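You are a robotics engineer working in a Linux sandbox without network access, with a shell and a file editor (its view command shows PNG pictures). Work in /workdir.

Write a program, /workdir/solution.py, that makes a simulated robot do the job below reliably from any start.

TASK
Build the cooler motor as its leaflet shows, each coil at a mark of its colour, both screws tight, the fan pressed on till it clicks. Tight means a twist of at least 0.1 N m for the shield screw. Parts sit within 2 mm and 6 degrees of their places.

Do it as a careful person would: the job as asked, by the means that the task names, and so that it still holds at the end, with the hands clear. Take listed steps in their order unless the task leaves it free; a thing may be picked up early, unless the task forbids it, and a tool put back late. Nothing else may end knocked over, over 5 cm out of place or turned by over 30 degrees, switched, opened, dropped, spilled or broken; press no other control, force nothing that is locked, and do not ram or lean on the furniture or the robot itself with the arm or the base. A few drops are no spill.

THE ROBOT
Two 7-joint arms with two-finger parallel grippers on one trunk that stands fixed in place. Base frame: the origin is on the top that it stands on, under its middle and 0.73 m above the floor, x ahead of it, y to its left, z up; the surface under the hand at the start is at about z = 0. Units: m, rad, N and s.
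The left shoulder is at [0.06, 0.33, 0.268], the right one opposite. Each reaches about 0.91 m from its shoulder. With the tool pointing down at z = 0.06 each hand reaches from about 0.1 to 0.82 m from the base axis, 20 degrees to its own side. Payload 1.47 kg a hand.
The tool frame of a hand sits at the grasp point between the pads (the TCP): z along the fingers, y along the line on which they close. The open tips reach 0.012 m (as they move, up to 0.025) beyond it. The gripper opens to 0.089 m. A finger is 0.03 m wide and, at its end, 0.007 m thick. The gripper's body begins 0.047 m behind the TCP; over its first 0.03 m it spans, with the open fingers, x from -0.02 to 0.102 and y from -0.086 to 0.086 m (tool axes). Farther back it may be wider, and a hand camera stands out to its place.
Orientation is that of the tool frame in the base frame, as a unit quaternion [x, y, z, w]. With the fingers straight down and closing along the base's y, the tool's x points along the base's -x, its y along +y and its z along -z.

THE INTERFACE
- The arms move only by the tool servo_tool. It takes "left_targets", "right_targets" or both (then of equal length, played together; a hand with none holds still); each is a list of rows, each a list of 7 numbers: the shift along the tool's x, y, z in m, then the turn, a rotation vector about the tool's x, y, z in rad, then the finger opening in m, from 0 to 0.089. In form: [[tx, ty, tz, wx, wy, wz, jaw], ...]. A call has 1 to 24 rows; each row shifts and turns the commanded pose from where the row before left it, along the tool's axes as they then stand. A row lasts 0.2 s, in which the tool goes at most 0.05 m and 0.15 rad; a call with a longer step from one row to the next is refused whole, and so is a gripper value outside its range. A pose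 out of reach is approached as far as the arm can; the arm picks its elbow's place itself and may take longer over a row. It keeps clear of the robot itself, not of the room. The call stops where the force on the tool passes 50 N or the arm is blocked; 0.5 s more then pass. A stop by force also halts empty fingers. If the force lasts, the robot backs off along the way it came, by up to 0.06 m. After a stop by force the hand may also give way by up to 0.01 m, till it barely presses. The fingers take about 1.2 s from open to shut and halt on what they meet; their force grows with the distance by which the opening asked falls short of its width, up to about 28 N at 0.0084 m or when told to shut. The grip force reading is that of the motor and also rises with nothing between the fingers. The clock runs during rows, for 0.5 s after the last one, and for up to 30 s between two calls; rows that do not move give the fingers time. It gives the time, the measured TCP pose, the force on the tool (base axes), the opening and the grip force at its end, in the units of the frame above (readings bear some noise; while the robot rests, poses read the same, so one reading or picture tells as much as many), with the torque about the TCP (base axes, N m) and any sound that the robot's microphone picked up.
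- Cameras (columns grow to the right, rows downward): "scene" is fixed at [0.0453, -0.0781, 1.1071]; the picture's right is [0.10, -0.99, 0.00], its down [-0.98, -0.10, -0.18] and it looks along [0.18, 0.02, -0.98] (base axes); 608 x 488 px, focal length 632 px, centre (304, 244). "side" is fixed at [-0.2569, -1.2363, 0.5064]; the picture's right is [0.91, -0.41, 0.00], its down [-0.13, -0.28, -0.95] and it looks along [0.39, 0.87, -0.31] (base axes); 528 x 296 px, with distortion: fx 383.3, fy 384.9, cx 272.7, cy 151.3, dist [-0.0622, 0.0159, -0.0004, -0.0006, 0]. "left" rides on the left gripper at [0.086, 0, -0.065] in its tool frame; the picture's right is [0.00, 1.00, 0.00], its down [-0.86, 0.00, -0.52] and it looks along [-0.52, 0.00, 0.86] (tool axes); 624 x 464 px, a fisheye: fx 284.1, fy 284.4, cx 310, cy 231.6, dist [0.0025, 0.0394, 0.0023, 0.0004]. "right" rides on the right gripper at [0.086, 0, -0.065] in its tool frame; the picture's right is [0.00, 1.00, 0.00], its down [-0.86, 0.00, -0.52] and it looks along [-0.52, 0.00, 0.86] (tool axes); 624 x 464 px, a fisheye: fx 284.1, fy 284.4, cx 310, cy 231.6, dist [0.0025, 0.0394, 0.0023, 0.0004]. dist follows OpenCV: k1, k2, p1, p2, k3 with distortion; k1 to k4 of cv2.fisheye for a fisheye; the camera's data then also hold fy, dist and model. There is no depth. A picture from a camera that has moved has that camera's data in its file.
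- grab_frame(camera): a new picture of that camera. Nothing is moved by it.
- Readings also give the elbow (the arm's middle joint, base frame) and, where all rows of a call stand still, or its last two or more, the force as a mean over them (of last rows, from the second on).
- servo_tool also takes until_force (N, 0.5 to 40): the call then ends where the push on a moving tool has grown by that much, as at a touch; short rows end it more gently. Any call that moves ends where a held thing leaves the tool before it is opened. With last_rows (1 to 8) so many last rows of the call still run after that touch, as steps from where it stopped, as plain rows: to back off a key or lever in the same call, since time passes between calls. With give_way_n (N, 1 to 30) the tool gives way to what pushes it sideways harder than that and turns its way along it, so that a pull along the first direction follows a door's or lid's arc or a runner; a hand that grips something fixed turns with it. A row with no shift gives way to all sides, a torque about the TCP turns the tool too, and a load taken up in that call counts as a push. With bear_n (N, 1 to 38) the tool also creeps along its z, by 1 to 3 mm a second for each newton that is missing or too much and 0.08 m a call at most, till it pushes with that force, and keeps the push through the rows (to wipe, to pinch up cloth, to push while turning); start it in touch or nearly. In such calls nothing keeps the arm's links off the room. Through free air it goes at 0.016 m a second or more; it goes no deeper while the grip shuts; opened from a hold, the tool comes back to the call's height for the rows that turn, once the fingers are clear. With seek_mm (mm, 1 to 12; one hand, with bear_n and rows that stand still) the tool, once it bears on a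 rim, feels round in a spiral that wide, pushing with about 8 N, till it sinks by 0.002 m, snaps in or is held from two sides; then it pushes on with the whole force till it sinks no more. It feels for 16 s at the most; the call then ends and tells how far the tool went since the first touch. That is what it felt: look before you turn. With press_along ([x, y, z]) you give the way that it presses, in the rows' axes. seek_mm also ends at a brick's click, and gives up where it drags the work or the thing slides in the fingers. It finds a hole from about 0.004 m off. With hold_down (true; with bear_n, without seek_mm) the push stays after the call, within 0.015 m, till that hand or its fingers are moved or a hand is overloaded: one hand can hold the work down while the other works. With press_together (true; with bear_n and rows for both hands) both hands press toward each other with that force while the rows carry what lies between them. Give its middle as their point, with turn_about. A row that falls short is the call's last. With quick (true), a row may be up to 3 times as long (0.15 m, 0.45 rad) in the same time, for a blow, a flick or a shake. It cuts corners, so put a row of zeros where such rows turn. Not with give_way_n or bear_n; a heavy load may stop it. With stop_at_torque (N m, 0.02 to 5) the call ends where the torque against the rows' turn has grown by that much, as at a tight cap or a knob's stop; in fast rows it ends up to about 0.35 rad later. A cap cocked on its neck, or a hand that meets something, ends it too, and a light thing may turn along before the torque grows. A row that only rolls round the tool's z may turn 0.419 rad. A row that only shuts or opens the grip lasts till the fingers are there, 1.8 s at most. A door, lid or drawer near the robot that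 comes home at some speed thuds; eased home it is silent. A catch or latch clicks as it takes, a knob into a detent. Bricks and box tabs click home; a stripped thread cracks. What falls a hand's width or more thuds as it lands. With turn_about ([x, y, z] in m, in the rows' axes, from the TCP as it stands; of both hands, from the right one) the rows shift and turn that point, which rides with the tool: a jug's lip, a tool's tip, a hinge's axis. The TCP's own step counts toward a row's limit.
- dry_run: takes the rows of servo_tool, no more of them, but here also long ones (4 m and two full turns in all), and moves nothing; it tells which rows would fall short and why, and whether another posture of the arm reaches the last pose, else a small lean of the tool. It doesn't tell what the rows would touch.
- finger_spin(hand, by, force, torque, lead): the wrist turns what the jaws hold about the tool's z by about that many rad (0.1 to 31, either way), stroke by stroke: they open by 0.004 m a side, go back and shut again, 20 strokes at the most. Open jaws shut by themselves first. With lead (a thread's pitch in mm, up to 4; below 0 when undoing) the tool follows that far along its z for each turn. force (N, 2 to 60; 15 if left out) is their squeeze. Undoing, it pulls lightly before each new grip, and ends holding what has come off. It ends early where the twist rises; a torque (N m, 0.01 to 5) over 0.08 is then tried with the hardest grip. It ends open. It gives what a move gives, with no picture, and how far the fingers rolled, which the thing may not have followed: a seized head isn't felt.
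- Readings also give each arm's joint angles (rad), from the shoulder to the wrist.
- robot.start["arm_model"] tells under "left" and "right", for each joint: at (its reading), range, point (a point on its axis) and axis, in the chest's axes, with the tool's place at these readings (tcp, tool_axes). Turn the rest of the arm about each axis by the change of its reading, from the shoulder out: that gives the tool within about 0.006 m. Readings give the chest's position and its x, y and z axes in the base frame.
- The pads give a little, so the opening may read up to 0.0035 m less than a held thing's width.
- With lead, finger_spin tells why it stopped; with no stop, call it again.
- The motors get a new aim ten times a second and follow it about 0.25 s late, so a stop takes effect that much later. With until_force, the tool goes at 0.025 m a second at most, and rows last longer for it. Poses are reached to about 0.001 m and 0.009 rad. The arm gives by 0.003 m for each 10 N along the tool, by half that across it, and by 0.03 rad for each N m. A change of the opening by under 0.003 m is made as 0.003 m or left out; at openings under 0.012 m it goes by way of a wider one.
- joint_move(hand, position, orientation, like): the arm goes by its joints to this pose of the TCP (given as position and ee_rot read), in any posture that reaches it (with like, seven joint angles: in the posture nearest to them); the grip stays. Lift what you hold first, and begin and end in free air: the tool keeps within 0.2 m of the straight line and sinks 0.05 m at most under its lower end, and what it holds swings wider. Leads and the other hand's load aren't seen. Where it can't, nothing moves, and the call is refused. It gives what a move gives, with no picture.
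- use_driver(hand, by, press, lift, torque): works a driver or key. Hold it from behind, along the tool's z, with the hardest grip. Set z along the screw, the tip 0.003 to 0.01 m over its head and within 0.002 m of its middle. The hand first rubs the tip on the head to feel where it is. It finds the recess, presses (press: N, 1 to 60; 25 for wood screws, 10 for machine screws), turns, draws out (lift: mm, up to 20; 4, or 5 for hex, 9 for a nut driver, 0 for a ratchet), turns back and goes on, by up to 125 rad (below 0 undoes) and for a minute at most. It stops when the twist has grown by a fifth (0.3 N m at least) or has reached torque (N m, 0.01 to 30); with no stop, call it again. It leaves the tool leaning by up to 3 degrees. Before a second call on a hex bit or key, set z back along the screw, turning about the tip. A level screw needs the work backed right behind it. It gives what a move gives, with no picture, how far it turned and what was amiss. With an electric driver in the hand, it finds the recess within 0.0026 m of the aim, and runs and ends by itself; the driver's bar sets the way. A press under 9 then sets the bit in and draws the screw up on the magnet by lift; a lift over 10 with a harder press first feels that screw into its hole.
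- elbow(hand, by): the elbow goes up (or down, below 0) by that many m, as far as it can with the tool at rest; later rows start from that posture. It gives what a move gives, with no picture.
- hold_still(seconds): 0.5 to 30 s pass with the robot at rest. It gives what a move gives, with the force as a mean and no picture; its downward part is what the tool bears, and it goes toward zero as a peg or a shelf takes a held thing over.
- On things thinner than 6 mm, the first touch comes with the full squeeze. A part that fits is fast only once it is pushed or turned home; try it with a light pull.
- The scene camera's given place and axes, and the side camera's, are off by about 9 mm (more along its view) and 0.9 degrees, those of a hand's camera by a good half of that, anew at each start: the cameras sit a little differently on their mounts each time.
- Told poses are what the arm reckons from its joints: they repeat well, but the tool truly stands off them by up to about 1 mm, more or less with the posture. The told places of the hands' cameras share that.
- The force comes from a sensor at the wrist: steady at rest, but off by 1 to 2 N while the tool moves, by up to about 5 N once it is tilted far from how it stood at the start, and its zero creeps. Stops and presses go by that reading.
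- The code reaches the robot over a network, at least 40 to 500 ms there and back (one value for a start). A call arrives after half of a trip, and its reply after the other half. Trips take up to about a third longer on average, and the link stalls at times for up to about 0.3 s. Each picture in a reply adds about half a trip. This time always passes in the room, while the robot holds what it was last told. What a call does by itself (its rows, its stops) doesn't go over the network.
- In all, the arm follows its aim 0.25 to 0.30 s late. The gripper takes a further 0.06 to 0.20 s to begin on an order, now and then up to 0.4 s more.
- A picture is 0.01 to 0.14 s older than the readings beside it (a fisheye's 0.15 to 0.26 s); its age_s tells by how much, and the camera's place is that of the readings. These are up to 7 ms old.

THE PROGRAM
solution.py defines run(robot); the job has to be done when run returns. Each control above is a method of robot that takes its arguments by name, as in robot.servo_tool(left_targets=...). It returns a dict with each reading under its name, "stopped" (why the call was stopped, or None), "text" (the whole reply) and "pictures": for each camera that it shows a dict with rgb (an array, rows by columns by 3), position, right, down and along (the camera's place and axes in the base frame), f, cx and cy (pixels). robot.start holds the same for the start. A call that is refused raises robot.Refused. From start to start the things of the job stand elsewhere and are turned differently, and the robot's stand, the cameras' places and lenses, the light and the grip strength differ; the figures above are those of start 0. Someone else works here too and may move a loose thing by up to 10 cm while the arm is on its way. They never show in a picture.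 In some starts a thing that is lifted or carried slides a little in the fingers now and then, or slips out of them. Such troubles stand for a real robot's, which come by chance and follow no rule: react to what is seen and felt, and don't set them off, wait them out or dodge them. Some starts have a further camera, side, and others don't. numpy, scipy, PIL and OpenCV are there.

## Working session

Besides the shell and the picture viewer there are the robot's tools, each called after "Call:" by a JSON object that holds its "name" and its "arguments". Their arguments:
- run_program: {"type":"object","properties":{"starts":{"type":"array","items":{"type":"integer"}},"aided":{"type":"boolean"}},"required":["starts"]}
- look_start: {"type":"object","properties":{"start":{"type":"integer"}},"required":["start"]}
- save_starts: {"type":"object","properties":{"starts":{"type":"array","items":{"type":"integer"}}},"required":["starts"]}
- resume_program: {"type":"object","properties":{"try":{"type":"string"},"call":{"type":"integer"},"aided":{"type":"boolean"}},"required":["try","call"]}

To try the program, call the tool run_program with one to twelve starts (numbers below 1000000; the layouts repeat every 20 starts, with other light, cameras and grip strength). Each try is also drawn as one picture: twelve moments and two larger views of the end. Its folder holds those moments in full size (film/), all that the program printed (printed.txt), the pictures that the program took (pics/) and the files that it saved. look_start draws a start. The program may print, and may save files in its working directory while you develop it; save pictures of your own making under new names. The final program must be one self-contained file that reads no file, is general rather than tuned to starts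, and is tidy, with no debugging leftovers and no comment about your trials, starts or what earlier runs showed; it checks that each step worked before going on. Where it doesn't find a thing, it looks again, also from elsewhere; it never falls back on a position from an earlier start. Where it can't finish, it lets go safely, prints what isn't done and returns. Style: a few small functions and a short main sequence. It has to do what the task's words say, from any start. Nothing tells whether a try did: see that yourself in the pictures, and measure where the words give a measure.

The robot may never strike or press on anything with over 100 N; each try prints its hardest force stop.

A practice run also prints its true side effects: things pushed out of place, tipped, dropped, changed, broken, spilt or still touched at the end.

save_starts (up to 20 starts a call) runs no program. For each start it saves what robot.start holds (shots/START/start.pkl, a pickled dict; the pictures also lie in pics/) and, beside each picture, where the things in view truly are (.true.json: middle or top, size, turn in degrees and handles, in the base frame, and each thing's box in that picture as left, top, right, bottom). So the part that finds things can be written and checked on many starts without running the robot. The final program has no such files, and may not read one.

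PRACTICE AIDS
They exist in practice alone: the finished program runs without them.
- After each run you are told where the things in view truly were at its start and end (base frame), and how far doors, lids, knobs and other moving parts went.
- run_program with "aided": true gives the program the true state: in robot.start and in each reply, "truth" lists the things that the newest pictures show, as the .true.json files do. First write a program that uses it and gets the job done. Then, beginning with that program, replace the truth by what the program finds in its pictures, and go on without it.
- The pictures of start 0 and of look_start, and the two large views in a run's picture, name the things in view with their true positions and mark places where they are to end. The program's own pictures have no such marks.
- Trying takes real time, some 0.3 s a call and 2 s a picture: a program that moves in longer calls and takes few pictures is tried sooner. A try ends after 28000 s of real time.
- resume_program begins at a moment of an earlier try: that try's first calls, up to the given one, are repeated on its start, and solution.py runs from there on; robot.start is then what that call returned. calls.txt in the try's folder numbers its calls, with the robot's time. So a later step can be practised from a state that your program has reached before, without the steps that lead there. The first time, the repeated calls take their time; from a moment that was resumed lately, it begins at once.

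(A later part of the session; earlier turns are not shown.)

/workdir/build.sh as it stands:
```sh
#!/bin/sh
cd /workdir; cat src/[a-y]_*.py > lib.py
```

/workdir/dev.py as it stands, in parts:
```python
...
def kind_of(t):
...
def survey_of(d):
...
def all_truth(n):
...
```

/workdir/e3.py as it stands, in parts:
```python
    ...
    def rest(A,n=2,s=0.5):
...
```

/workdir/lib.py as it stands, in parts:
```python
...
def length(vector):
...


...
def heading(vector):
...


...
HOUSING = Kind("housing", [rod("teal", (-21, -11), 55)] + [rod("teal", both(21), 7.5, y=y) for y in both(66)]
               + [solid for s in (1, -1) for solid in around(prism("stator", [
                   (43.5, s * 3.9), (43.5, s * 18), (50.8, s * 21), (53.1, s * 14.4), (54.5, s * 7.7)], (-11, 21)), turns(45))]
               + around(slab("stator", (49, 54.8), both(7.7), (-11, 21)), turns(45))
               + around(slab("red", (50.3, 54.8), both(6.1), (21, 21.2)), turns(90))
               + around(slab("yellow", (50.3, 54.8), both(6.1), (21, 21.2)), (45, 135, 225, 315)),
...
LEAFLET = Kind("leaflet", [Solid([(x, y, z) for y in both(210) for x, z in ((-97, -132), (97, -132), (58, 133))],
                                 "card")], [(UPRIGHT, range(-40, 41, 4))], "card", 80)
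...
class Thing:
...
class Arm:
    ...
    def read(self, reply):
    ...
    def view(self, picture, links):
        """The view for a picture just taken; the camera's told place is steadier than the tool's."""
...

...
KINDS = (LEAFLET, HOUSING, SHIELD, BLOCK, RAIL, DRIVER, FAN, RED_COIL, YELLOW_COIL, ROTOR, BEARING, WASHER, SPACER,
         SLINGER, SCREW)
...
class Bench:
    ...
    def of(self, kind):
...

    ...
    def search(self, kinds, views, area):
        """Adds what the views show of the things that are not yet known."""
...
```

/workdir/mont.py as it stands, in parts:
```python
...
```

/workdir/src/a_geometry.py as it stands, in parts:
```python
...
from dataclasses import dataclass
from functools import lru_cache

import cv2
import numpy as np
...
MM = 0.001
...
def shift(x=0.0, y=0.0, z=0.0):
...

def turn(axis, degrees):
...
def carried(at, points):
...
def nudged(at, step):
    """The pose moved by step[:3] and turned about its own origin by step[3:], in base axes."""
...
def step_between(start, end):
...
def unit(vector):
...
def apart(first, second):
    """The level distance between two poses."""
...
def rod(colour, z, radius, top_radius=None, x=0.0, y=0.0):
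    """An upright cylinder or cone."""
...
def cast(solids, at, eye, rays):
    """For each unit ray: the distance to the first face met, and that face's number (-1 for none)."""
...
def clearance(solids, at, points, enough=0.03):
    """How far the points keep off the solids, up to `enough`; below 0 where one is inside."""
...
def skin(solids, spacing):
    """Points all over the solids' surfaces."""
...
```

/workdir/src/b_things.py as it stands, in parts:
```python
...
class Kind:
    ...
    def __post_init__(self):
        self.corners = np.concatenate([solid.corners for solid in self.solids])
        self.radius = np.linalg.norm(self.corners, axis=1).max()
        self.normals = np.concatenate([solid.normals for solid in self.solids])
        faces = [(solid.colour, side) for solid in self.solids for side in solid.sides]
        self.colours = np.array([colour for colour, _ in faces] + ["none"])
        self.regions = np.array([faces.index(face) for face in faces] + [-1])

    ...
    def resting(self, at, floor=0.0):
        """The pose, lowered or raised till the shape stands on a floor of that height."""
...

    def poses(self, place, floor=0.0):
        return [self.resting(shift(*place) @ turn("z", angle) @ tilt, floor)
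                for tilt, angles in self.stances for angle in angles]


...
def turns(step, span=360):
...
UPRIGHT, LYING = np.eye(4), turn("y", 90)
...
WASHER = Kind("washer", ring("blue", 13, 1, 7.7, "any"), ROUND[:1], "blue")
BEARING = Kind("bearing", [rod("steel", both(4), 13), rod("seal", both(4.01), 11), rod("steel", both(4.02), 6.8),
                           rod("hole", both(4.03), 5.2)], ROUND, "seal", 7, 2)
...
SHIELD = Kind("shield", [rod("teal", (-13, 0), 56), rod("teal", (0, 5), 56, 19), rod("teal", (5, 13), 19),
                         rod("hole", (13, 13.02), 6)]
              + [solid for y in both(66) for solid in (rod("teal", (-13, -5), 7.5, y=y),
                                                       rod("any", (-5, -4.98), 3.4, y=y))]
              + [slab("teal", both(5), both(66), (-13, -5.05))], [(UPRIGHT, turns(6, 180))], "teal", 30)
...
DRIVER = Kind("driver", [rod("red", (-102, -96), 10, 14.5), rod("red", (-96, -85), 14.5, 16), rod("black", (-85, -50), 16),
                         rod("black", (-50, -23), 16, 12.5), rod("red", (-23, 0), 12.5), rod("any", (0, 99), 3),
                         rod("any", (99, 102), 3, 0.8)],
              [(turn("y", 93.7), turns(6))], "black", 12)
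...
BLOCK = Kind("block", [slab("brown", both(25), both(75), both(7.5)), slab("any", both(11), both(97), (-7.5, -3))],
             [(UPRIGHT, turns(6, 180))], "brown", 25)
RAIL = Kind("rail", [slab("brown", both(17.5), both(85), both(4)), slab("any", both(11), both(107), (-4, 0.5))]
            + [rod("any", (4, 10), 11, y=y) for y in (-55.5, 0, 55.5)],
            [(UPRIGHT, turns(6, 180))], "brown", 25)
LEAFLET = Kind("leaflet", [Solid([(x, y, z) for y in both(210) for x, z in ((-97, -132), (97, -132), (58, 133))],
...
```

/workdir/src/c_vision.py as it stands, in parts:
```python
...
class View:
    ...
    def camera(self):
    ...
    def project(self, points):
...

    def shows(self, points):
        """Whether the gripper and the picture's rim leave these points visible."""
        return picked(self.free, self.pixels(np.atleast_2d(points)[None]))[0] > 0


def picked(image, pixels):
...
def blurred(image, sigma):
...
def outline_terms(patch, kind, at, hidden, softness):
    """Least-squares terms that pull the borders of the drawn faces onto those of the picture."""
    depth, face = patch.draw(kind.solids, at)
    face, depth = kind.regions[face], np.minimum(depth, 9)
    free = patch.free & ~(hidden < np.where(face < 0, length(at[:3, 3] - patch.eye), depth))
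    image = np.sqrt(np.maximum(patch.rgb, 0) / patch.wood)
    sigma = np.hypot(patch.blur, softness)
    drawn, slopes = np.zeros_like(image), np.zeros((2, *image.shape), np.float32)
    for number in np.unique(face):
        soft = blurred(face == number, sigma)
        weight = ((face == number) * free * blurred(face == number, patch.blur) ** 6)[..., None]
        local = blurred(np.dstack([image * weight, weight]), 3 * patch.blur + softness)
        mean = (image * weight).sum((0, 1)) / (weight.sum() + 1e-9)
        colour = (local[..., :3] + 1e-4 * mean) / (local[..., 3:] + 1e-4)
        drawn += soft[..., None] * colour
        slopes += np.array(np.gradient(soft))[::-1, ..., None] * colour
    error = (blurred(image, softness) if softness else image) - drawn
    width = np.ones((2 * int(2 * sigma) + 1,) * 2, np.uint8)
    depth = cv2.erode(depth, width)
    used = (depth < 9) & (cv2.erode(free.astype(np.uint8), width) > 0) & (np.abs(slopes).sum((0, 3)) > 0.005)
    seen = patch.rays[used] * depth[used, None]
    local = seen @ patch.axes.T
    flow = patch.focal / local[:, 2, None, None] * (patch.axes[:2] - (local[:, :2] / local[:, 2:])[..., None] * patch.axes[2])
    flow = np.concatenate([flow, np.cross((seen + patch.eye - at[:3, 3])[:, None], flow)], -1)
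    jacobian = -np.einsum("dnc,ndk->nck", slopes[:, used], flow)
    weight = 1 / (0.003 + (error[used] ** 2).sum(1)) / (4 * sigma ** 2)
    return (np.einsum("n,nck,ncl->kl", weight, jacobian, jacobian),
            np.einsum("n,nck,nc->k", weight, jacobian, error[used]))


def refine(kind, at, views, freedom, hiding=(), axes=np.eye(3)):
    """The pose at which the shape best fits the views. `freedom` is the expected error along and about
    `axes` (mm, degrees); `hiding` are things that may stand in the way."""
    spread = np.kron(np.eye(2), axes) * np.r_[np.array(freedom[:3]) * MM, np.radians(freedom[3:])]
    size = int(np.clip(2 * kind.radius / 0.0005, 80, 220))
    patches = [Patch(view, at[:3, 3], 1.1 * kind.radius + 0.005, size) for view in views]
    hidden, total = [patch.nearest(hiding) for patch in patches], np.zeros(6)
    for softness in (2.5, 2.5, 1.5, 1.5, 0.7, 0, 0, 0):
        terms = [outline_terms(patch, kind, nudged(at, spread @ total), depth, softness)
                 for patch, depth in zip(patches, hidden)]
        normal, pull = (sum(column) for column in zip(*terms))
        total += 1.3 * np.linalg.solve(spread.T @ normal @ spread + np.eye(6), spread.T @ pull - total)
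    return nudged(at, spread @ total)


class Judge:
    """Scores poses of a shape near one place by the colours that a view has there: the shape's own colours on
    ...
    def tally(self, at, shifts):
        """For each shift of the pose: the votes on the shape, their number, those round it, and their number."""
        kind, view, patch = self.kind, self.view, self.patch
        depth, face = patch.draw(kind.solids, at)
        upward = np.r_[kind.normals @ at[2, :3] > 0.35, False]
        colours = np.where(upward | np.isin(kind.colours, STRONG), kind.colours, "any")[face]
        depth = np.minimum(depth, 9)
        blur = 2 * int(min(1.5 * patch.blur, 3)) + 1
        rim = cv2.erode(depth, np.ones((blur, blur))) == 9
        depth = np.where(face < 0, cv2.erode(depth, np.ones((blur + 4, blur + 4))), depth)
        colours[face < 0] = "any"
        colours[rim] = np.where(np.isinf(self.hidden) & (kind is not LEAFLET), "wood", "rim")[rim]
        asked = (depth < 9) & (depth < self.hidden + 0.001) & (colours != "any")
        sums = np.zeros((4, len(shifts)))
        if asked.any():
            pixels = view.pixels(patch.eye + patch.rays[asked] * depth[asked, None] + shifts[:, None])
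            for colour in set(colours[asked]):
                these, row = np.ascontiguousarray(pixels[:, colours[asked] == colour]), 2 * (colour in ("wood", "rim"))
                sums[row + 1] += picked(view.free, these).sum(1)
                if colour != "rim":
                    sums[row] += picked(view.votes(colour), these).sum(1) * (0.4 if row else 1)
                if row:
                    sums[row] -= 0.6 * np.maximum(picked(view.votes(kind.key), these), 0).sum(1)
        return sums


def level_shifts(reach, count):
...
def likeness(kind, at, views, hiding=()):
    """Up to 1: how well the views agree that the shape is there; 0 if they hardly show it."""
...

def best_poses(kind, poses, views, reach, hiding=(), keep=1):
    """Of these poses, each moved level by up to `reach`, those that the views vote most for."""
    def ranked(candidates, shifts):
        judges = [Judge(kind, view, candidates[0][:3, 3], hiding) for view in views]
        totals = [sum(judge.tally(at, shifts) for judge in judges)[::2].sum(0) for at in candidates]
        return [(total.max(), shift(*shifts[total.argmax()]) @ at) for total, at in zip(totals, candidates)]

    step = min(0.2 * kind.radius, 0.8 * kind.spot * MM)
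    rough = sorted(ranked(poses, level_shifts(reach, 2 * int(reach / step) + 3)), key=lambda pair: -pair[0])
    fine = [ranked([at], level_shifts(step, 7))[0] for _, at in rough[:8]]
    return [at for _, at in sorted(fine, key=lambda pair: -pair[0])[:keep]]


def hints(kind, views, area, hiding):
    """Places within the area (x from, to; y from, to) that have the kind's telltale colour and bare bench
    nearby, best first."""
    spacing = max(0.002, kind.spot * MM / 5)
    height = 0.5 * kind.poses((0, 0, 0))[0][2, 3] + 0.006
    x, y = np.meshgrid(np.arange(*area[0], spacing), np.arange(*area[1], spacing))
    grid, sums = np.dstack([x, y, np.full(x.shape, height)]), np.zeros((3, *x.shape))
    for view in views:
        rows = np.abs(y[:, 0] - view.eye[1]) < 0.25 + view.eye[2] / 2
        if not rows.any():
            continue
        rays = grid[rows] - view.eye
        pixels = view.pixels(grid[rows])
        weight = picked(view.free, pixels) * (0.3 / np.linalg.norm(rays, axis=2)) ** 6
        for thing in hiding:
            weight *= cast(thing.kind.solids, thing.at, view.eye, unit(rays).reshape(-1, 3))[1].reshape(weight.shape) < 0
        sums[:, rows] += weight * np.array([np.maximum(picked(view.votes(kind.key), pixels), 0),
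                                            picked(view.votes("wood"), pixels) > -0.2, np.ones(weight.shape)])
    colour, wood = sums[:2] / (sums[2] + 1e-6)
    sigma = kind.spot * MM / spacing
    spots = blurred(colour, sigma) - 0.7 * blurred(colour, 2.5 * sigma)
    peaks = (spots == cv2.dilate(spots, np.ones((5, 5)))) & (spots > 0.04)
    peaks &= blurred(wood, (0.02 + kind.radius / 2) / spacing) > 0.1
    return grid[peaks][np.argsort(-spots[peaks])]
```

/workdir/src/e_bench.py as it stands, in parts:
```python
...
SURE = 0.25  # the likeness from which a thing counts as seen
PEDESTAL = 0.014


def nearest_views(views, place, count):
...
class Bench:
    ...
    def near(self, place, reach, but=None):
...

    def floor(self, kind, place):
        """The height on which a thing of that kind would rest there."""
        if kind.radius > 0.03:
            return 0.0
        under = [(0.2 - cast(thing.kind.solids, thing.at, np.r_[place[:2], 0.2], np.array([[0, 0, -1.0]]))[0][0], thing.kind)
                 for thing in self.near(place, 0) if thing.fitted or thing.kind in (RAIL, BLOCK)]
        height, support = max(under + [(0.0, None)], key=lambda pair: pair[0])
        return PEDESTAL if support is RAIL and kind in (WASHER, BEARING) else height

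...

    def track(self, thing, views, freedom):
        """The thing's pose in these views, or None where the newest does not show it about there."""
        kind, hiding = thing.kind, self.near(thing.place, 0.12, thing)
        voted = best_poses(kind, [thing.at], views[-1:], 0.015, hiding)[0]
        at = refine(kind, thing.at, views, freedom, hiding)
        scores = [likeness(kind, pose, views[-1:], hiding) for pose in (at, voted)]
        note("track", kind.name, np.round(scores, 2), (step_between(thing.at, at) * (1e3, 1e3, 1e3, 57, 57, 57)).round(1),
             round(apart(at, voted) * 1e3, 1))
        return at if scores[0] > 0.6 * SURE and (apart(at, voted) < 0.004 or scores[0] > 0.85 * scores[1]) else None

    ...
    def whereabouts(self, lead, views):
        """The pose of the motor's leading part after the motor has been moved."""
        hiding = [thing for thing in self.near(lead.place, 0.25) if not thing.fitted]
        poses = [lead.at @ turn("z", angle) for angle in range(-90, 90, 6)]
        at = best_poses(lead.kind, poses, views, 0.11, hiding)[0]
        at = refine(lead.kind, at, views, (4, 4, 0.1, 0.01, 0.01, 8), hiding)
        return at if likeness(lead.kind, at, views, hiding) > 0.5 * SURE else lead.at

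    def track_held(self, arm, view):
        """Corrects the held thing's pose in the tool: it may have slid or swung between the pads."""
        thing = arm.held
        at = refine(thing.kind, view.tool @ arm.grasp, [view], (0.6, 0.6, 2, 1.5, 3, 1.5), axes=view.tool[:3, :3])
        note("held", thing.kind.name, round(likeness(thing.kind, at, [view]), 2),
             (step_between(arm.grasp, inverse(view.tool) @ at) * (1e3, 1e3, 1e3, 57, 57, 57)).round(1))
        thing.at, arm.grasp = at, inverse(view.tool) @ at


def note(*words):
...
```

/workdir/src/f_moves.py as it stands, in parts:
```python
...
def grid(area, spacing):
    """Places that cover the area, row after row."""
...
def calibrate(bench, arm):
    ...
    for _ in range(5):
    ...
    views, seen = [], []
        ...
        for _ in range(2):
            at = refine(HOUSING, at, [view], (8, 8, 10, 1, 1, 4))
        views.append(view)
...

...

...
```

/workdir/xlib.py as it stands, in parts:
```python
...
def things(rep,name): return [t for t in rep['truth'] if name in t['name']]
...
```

```bash
cd /workdir; cat > t19.py <<'E'
from dev import *
import sys,lib
for d in sys.argv[1:]:
    B,vs,th=survey_of(d); H=th[0][1][:3,3]; B.things=[Thing(HOUSING,th[0][1],1,True)]; T=[]
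    truth=all_truth(int(d.split('start')[1])); log=[]; lib.note=lambda *a: log.append(a)
    area=((-0.02,H[0]+.3),(H[1]-.56,H[1]+.56))
    for k in KINDS:
        t0=time.time(); B.search([k],vs[2:] if k is not LEAFLET else vs[14:],area if k is not LEAFLET else ((.45,.8),area[1])); T.append(time.time()-t0)
    print(d,np.round(T,1),round(sum(T)))
    for name,n,found in log:
        ok=lambda f: any(kind_of(t).name==name and length(np.array(t['centre'][:2])-f[:2])<.008 for t in truth)
        print('  ',name,n,' '.join(f'{f[2]}' if ok(f) else f'[{f[0]},{f[1]}:{f[2]}]' for f in found))
    for t in truth:
        k=kind_of(t); c=np.array(t['centre']); b=min(B.of(k),key=lambda x:length(x.place-c),default=None)
        if b is None or length(b.place-c)>.003 or ('coil' in k.name and abs((heading(b.at[:3,0])-t['yaw']+180)%360-180)>6): print('  BAD',k.name,c,t['yaw'],t['tilt'],b and (b.place,round(heading(b.at[:3,0])),b.at[2,2].round(2)))
E
export OMP_NUM_THREADS=1; python3 t19.py 020_start2 020_start3 > v/o1.txt & python3 t19.py 020_start13 020_start16 > v/o2.txt; wait; cat v/o1.txt v/o2.txt
```

```text
020_start2 [ 2.5  0.   4.3  3.3  3.2  6.6  3.8 14.1 13.7  3.7  3.9  2.6  6.4  2.1  5.7] 76
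   leaflet 2 [0.641,-0.004:0.33] [0.842,-0.434:0.25]
   shield 2 0.82
   block 2 [0.445,-0.23:0.81]
   rail 1 [0.239,-0.235:0.36]
   driver 26 [0.32,-0.262:0.54]
   fan 8 [0.533,0.377:0.73]
   red coil 9 0.54 0.5 0.57 0.45 [0.238,-0.24:0.01]
   yellow coil 8 0.58 0.48 0.53 0.46
   rotor 24 0.87
   bearing 37 0.69 0.68
   washer 11 0.69
   spacer 30 [0.228,-0.264:0.28] [0.43,-0.292:0.22] [0.429,-0.255:0.14] [0.423,-0.16:0.25] [0.248,-0.264:0.19] [0.238,-0.209:0.17]
   slinger 23 0.7
   screw 72 [0.242,-0.136:0.23] [0.516,0.4:0.47] [0.603,0.208:0.15] [0.507,0.379:0.4] [-0.018,0.32:-0.01] [0.239,-0.33:0.05] [0.444,-0.14:0.15]
  BAD spacer [0.227 0.01  0.005] 99.0 0 (array([ 0.2277, -0.2635,  0.0156]), 161, np.float64(0.0))
  BAD screw [ 0.498 -0.203  0.004] 91.0 81 None
020_start3 [ 3.2  0.   4.3  3.5  3.   4.8  2.5 12.8 13.8  3.4  4.   2.4  4.7  1.7  5.1] 69
   leaflet 2 [0.566,0.048:0.43]
   shield 1 0.84
   block 2 [0.395,-0.18:0.8]
   rail 1 [0.192,-0.184:0.39]
   driver 20 [0.285,-0.225:0.59]
   fan 12 [0.477,0.38:0.66]
   red coil 10 0.35 0.51 0.53 0.46
   yellow coil 10 0.55 0.6 0.43 0.34
   rotor 25 0.85
   bearing 38 0.55 0.42 [-0.028,-0.325:0.7]
   washer 11 0.54
   spacer 31 [0.183,-0.218:0.21] [0.382,-0.242:0.18] [0.381,-0.223:0.22] [0.414,-0.243:0.11] [0.373,-0.108:0.18]
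   slinger 22 [0.512,-0.171:0.26] 0.58
   screw 82 [0.193,-0.089:0.45] [0.392,-0.086:0.35] [-0.02,-0.325:0.3] [0.531,-0.169:0.41] [0.48,0.414:0.43] [0.524,-0.163:0.38] [0.452,0.396:0.49]
  BAD yellow coil [0.338 0.48  0.02 ] -16.0 0 (array([0.3378, 0.4799, 0.0198]), -24, np.float64(1.0))
  BAD spacer [ 0.095 -0.035  0.005] -166.0 0 None
  BAD bearing [ 0.19  -0.233  0.018] -90.0 0 (array([ 0.1908, -0.1775,  0.018 ]), -13, np.float64(1.0))
  BAD screw [ 0.352 -0.121  0.004] -46.0 81 (array([ 0.1927, -0.089 ,  0.0093]), 37, np.float64(0.16))
020_start13 [ 1.8  0.   4.3  3.1  2.6  4.9  3.3 13.1 12.9  3.1  4.4  2.9  6.1  2.3  4.6] 69
   leaflet 3 [0.629,-0.291:0.58]
   shield 1 0.85
   block 2 [0.445,-0.531:0.85]
   rail 1 [0.239,-0.533:0.24]
   driver 22 [0.307,-0.56:0.53]
   fan 8 [0.462,0.077:0.76]
   red coil 10 0.61 0.55 0.39 0.39
   yellow coil 10 0.48 0.57 0.47 0.44
   rotor 25 [0.153,-0.579:0.6]
   bearing 27 [0.302,-0.635:-0.23] [0.314,-0.269:-0.45] [0.394,-0.267:-0.7]
   washer 10 [0.232,-0.476:-0.36]
   spacer 28 0.23 [0.255,-0.457:0.15] [0.431,-0.594:0.24] [0.424,-0.462:0.1] [0.235,-0.456:0.18] [0.432,-0.542:0.34]
   slinger 23 0.72
   screw 87 [0.484,0.095:0.51] [0.243,-0.433:0.43] [0.46,0.109:0.48] [0.446,-0.436:0.25] [0.15,-0.6:-0.17] [0.435,0.084:0.52]
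  BAD washer [ 0.24  -0.472  0.015] -90.0 0 None
  BAD bearing [ 0.24  -0.527  0.018] -90.0 0 None
  BAD rotor [ 0.153 -0.587  0.042] 118.0 0 (array([ 0.153 , -0.5794,  0.0406]), 85, np.float64(0.88))
  BAD spacer [ 0.211 -0.092  0.005] -95.0 0 (array([ 0.4317, -0.5423,  0.0231]), 38, np.float64(0.0))
  BAD bearing [ 0.24  -0.583  0.018] -90.0 0 None
  BAD screw [ 0.296 -0.396  0.004] 50.0 81 (array([ 0.243 , -0.4331,  0.0048]), -10, np.float64(0.16))
020_start16 [ 1.7  0.   4.   2.7  2.9  5.2  3.5 12.7 11.6  3.1  4.8  2.2  5.2  2.8  5.6] 68
   leaflet 2 [0.628,-0.088:0.62]
   shield 1 0.84
   block 2 [0.444,-0.33:0.85]
   rail 1 [0.24,-0.334:0.38]
   driver 23 [0.332,-0.424:0.6]
   fan 8 [0.33,0.267:0.81]
   red coil 8 [0.172,0.332:0.14] 0.63 0.61 0.62
   yellow coil 9 0.46 0.61 0.64 0.48
   rotor 29 0.78
   bearing 31 [0.364,-0.412:0.44] 0.56 0.68
   washer 13 0.72
   spacer 33 [0.427,-0.39:0.21] 0.39 [0.429,-0.365:0.33] [0.429,-0.348:0.29] [0.239,-0.254:0.19] [0.247,-0.253:0.3]
   slinger 25 [0.364,-0.404:0.26] 0.8
   screw 72 [0.24,-0.237:0.46] [0.375,-0.382:0.17] [0.442,-0.243:0.41] [0.239,-0.426:0.07] [0.354,0.256:0.48] [0.361,0.279:0.42] [0.333,0.297:0.48]
  BAD bearing [ 0.24  -0.327  0.018] -90.0 0 (array([ 0.2385, -0.33  ,  0.018 ]), -24, np.float64(1.0))
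  BAD red coil [0.183 0.327 0.02 ] 11.0 0 (array([0.2051, 0.1012, 0.0199]), -4, np.float64(1.0))
  BAD rotor [ 0.352 -0.398  0.022] -91.0 90 None
  BAD screw [ 0.319 -0.244  0.004] -1.0 81 (array([ 0.2397, -0.2371,  0.0091]), 54, np.float64(0.16))
```

```bash
cd /workdir; python3 - <<'E'
def sub(f,a,b):
    s=open(f).read(); assert s.count(a)==1,(f,a,s.count(a)); open(f,'w').write(s.replace(a,b))
f='src/b_things.py'
sub(f,'''            + [rod("any", (4, 10), 11, y=y) for y in (-55.5, 0, 55.5)],
            [(UPRIGHT, turns(6, 180))]''','''            + [rod("any", z, radius, y=y) for y in (-49, 7, 62) for z, radius in (((4, 4.1), 14), ((4, 10), 9))],
            [(UPRIGHT, turns(6))]''')
sub(f,'''        self.normals = np''','''        self.skins = [skin([solid], 0.03) if solid.radius > 0.06 else solid.corners for solid in self.solids]
        self.normals = np''')
sub(f,'''    def poses(self, place, floor=0.0):
        return [self.resting(shift(*place) @ turn("z", angle) @ tilt, floor)
                for tilt, angles in self.stances for angle in angles]''','''    def poses(self, place, floor=0.0, stance=0):
        tilt, angles = self.stances[stance]
        return [self.resting(shift(*place) @ turn("z", angle) @ tilt, floor) for angle in angles]''')
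f='src/c_vision.py'
sub(f,'''    def shows(self, points):''','''    def unexplained(self, things):
        """The free part of the picture that none of these things covers."""
        free = self.free.copy()
        for thing in things:
            if unit(thing.place - self.eye) @ self.camera[:3, 2] > 0.3 - 3 * thing.kind.radius:
                for points in thing.kind.skins:
                    hull = cv2.convexHull(self.project(carried(thing.at, points)).round().astype(np.int32))
                    cv2.polylines(cv2.fillConvexPoly(free, hull, 0), [hull], True, 0, 4)
        return free

    def shows(self, points):''')
sub(f,'''    """Least-squares terms that pull the borders of the drawn faces onto those of the picture."""''',
'''    """Least-squares terms that pull the borders of the drawn faces onto those of the picture, and how much
    of the picture's detail these borders explain."""''')
sub(f,'''    weight = 1 / (0.003 + (error[used] ** 2).sum(1)) / (4 * sigma ** 2)
    return (np.einsum("n,nck,ncl->kl", weight, jacobian, jacobian),
            np.einsum("n,nck,nc->k", weight, jacobian, error[used]))''','''    left, whole = (0.003 + (rest[used] ** 2).sum(1) for rest in (error, image - blurred(image, 3 * sigma)))
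    weight = 1 / left / (4 * sigma ** 2)
    return (np.einsum("n,nck,ncl->kl", weight, jacobian, jacobian),
            np.einsum("n,nck,nc->k", weight, jacobian, error[used]), np.log(whole / left).sum() / sigma ** 2)''')
sub(f,'''    """The pose at which the shape best fits the views. `freedom` is the expected error along and about
    `axes` (mm, degrees); `hiding` are things that may stand in the way."""''','''    """The pose at which the shape best fits the views, and how much of their detail it explains. `freedom` is the
    expected error along and about `axes` (mm, degrees); `hiding` are things that may stand in the way."""''')
sub(f,"normal, pull = (sum","normal, pull, explained = (sum")
sub(f,"    return nudged(at, spread @ total)\n","    return nudged(at, spread @ total), explained\n")
sub(f,'''            pixels = view.pixels(patch.eye + patch.rays[asked] * depth[asked, None] + shifts[:, None])
''','''            points = patch.eye + patch.rays[asked] * depth[asked, None]
            still, along_x, along_y = view.pixels(points + np.array([[[0, 0, 0]], [[MM, 0, 0]], [[0, MM, 0]]]))
            pixels = still + np.tensordot(np.float32(shifts[:, :2] / MM), [along_x - still, along_y - still], 1)
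''')
s=open(f).read(); i=s.index('def best_poses('); j=s.index('def hints(')
s=s[:i]+'''def best_poses(kind, poses, views, reach, hiding=()):
    """These poses, each moved level by up to `reach` to where the views vote most for it: the best few."""
    def ranked(candidates, shifts):
        judges = [Judge(kind, view, candidates[0][:3, 3], hiding) for view in views]
        totals = [sum(judge.tally(at, shifts) for judge in judges)[::2].sum(0) for at in candidates]
        return [(total.max(), shift(*shifts[total.argmax()]) @ at) for total, at in zip(totals, candidates)]

    step = min(0.2 * kind.radius, 0.8 * kind.spot * MM)
    rough = sorted(ranked(poses, level_shifts(reach, 2 * int(reach / step) + 3)), key=lambda pair: -pair[0])
    fine = [ranked([at], level_shifts(step, 7))[0] for _, at in rough[:6]]
    return [at for _, at in sorted(fine, key=lambda pair: -pair[0])]


'''+s[j:]
open(f,'w').write(s)
sub(f,'''        rays = grid[rows] - view.eye
        pixels = view.pixels(grid[rows])
        weight = picked(view.free, pixels) * (0.3 / np.linalg.norm(rays, axis=2)) ** 6
        for thing in hiding:
            weight *= cast(thing.kind.solids, thing.at, view.eye, unit(rays).reshape(-1, 3))[1].reshape(weight.shape) < 0
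''','''        pixels = view.pixels(grid[rows])
        weight = picked(view.unexplained(hiding), pixels) * (0.09 / ((grid[rows] - view.eye) ** 2).sum(2)) ** 3
''')
sub(f,"(sums[2] + 1e-6)","(sums[2] + 0.02)")
f='src/e_bench.py'
s=open(f).read(); i=s.index('    def floor('); j=s.index('    def track(')
s=s[:i]+'''    def floors(self, kind, place):
        """The heights on which a thing of that kind could rest about there."""
        supports = [thing for thing in self.near(place, 0.01) if thing.fitted or thing.kind in (RAIL, BLOCK)]
        if kind.radius > 0.03 or not supports:
            return {0.0}
        rays = unit(level_shifts(0.005, 3) - (0, 0, 1))
        depths = [cast(thing.kind.solids, thing.at, place * (1, 1, 0) + (0, 0, 1), rays)[0] for thing in supports]
        return set(np.maximum(1 - np.min(depths, axis=0), 0).round(3).tolist())

    def locate(self, kind, views, place, reach, but=None):
        """The likeliest thing of that kind near a place, if any. Colours tell where it is, edges how it lies."""
        views = nearest_views(views, place, 3)
        hiding, guesses, found = self.near(place, 0.08, but), [], []
        for floor, stance in product(self.floors(kind, place) if views else (), range(len(kind.stances))):
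            poses = best_poses(kind, kind.poses(place, floor, stance), views[:2], reach, hiding)
            unlike = [at for at in poses if length(step_between(poses[0], at)[3:]) > 0.7]
            guesses += [(likeness(kind, at, views[:2], hiding), at) for at in [poses[0], *unlike[:1]]]
        guesses.sort(key=lambda guess: -guess[0])
        for score, at in guesses[:4]:
            if score > max(0.3 * SURE, guesses[0][0] - 0.25):
                tilt = 0.01 if abs(at[2, 2]) > 0.99 else 2
                at, explained = refine(kind, at, views[:2], (4, 4, 0.1, tilt, tilt, 10), hiding)
                thing = Thing(kind, at, likeness(kind, at, views, hiding))
                found.append((max(explained, 1) * (thing.score + 0.2), thing))
                if DEBUG: print("      ", kind.name, at[:3, 3].round(3), round(heading(at[:3, 0])), at[2].round(1)[:3], round(score, 2), round(thing.score, 2), round(explained))
        return max(found, key=lambda pair: pair[0], default=(0, None))[1]

    def taken(self, kind, place):
        """Whether a known thing is at that place."""
        return any(clearance(thing.kind.solids, thing.at, place[None]) < 0
                   or (thing.kind.key == kind.key and length(thing.place - place) < 0.8 * kind.radius)
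                   for thing in self.near(place, 0.05))

    def search(self, kinds, views, area, on_top=False):
        """Adds what the views show of the things that are not yet known; with `on_top`, also on other things."""
        for kind in kinds:
            missing = kind.count - len(self.of(kind))
            if not missing:
                continue
            hiding = [thing for thing in self.near(np.zeros(3), np.inf)
                      if not (thing.kind is RAIL and kind in (WASHER, BEARING))
                      and not (on_top and thing.kind in (RAIL, BLOCK, HOUSING, SHIELD))]
            places, found = hints(kind, views, area, hiding), []
            for place in places[:missing + 5]:
                if sum(thing.score > 2 * SURE for thing in found) < missing:
                    thing = self.locate(kind, views, place, 0.075 if kind is DRIVER else 0.5 * kind.radius)
                    found += [thing] if thing and all(apart(thing.at, twin.at) > 0.003 for twin in found) else []
            note(kind.name, len(places), [(*t.place[:2].round(3).tolist(), round(t.score, 2)) for t in found])
            for thing in sorted(found, key=lambda thing: -thing.score):
                inside = all(low < value < high for value, (low, high) in zip(thing.place, area))
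                if inside and thing.score > SURE and len(self.of(kind)) < kind.count and not self.taken(kind, thing.place):
                    self.things.append(thing)

'''+s[j:]
s=s.replace("at = refine(kind, thing.at, views, freedom, hiding)","at = refine(kind, thing.at, views, freedom, hiding)[0]").replace("0.01, 0.01, 8), hiding)","0.01, 0.01, 8), hiding)[0]").replace("axes=view.tool[:3, :3])","axes=view.tool[:3, :3])[0]").replace("PEDESTAL = 0.014\n","DEBUG = False\n")
open(f,'w').write(s)
sub('src/f_moves.py',"(8, 8, 10, 1, 1, 4))","(8, 8, 10, 1, 1, 4))[0]")
sub('src/a_geometry.py',"from functools import lru_cache\n","from functools import lru_cache\nfrom itertools import product\n")
E
./build.sh; export OMP_NUM_THREADS=1; python3 t19.py 020_start2 020_start3 > v/o1.txt & python3 t19.py 020_start13 020_start16 > v/o2.txt; wait; cat v/o1.txt v/o2.txt
```

```text
020_start2 [ 0.8  0.   4.4  3.5  2.   4.1  2.  11.9  9.2  2.2  2.9  2.   5.9  1.2  5.4] 58
   leaflet 2 [0.636,0.013:0.58]
   shield 1 0.82
   block 2 [0.444,-0.229:0.79]
   rail 2 [0.239,-0.235:0.51]
   driver 15 [0.319,-0.262:0.6]
   fan 5 [0.533,0.377:0.73]
   red coil 6 0.53 0.49 0.55 0.45 [0.231,-0.233:-0.04]
   yellow coil 5 0.58 0.48 0.53 0.46
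   rotor 10 0.87
   bearing 12 0.69 0.68
   washer 2 0.68
   spacer 21 [0.426,-0.301:0.32] [0.423,-0.172:0.23] [0.466,-0.272:0.32] [0.464,-0.224:0.07]
   slinger 6 0.7
   screw 21 [0.535,-0.188:0.27] [-0.02,-0.337:0.27] [-0.029,0.323:0.08] [0.535,-0.143:0.24] [0.387,-0.162:0.53] 0.41 [0.534,-0.094:0.26]
  BAD spacer [0.227 0.01  0.005] 99.0 0 None
020_start3 [ 2.3  0.   5.1  3.6  3.2  3.8  2.  12.5 10.1  3.   3.5  1.6  6.4  1.2  4.2] 62
   leaflet 3 [0.603,0.046:0.27] [0.558,0.036:0.45] [0.556,0.04:0.53]
   shield 1 0.84
   block 2 [0.395,-0.18:0.8]
   rail 2 [0.189,-0.185:0.49]
   driver 13 [0.286,-0.224:0.59]
   fan 5 [0.477,0.38:0.66]
   red coil 7 0.35 0.53 0.51 0.45 [0.288,-0.244:0.19] [0.185,-0.184:-0.01]
   yellow coil 7 0.55 0.6 0.42 0.34
   rotor 11 0.87
   bearing 14 0.55 0.41 [0.196,-0.085:-0.09] [-0.028,-0.325:0.7]
   washer 3 0.54
   spacer 15 [0.371,-0.105:0.16] [0.378,-0.25:0.47] [0.415,-0.252:0.17] [0.374,-0.175:0.44] [0.198,-0.213:0.16]
   slinger 6 0.58
   screw 35 [-0.029,-0.327:0.33] 0.42 [0.272,-0.136:0.17] [0.379,-0.305:0.2] [0.278,-0.161:-0.02] [0.448,0.241:0.24]
  BAD yellow coil [0.338 0.48  0.02 ] -16.0 0 (array([0.338 , 0.4791, 0.0198]), -26, np.float64(1.0))
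  BAD spacer [ 0.095 -0.035  0.005] -166.0 0 None
020_start13 [ 1.1  0.   3.9  2.8  3.3  8.2  2.2 11.3 11.1  4.1  3.6  1.7  6.4  1.   4.1] 65
   leaflet 3 [0.628,-0.291:0.6]
   shield 1 0.85
   block 2 [0.445,-0.531:0.85]
   rail 2 [0.238,-0.536:0.25]
   driver 17 [0.307,-0.559:0.49]
   fan 6 [0.461,0.076:0.76]
   red coil 7 0.61 0.55 0.37 0.39 [0.303,-0.633:0.02]
   yellow coil 6 0.48 0.56 0.47 0.44
   rotor 13 0.82
   bearing 11 [0.247,-0.429:-0.05]
   washer 2 [0.232,-0.476:-0.36]
   spacer 20 0.23 [0.252,-0.457:0.01] [0.235,-0.456:0.18] [0.428,-0.603:0.38] [0.426,-0.459:0.1] [0.466,-0.539:0.4]
   slinger 9 0.72
   screw 27 [0.244,-0.432:0.39] [0.239,-0.641:-0.07] [0.447,-0.353:0.49] [-0.018,-0.338:0.31] 0.51
  BAD washer [ 0.24  -0.472  0.015] -90.0 0 None
  BAD bearing [ 0.24  -0.527  0.018] -90.0 0 None
  BAD spacer [ 0.211 -0.092  0.005] -95.0 0 None
  BAD bearing [ 0.24  -0.583  0.018] -90.0 0 None
020_start16 [ 1.2  0.   2.8  3.   3.7  3.5  2.1 11.   9.5  4.9  3.9  1.5  6.5  1.1  2.3] 57
   leaflet 2 [0.628,-0.088:0.62]
   shield 1 0.84
   block 2 [0.444,-0.33:0.85]
   rail 3 [0.24,-0.336:0.38]
   driver 13 [0.332,-0.424:0.63]
   fan 2 [0.33,0.267:0.81]
   red coil 6 0.63 0.6 0.62 0.4 [0.237,-0.389:-0.1] [0.237,-0.34:0.02]
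   yellow coil 6 0.46 0.61 0.64 0.48
   rotor 12 0.79
   bearing 13 0.61 0.68
   washer 2 0.72
   spacer 16 [0.425,-0.399:0.27] 0.39 [0.468,-0.311:0.09] [0.464,-0.385:0.44] [0.235,-0.312:0.19] [0.422,-0.274:0.21]
   slinger 5 0.8
   screw 21 [0.437,-0.198:0.8] 0.38 [-0.02,0.325:0.63]
  BAD red coil [0.183 0.327 0.02 ] 11.0 0 (array([0.1823, 0.324 , 0.0199]), 16, np.float64(1.0))
```

```bash
cd /workdir && ls && wc -l src/*.py
```

```text
build.sh
cam.py
dev.py
e1.py
e10.py
e11.py
e12.py
e2.py
e3.py
e4.py
e5.py
e6.py
e7.py
e8.py
e9.py
lib.py
mont.py
off.pkl
old_e_arm.py
pics
pm.py
runs
shots
solution.py
src
start0
t1.py
t10.py
t11.py
t12.py
t13.py
t14.py
t15.py
t16.py
t17.py
t18.py
t19.py
t2.py
t3.py
t4.py
t5.py
t6.py
t7.py
t8.py
t9.py
tints.pkl
tl.py
v
x1.py
x2.py
x_collect.py
xdev.py
xlib.py
  174 src/a_geometry.py
  113 src/b_things.py
  275 src/c_vision.py
  151 src/d_arm.py
  153 src/e_bench.py
  208 src/f_moves.py
 1074 total
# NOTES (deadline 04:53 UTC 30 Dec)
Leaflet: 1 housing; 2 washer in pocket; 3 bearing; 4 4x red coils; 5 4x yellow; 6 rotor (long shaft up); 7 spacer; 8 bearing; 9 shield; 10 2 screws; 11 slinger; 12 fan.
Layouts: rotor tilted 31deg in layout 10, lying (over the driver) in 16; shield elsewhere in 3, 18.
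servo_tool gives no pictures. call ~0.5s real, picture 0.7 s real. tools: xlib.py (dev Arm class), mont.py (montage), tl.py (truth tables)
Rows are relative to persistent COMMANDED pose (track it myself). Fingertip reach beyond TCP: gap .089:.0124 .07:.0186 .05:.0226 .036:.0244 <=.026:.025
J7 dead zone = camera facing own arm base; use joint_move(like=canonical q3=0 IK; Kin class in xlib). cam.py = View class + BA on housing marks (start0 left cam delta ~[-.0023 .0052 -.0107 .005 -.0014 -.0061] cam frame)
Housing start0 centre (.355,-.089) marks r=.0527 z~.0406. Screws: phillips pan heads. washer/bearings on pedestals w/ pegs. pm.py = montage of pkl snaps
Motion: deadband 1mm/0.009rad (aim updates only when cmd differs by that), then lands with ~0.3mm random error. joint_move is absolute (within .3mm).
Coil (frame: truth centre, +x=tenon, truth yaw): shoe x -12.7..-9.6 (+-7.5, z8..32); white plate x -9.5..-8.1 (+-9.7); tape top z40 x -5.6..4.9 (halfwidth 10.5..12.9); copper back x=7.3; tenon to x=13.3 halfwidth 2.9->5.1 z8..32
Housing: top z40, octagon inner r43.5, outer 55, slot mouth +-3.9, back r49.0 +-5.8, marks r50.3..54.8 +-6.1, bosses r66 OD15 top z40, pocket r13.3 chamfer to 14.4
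WORKED (aided): washer: tips z13, grip, touch floor (z10) over pocket, open -> seats at z5..7. coil: radial grip tips z33 offset -1mm (gap reads .0165), TCP at r=.0341, lower to TCP z .075, open to .024 -> falls to z10..50 (centre r=.035).
Housing is LOOSE (slides at ~9N). Canonical posture can't reach r<~0.2 from own base (q4 limit), max r~0.72.
```

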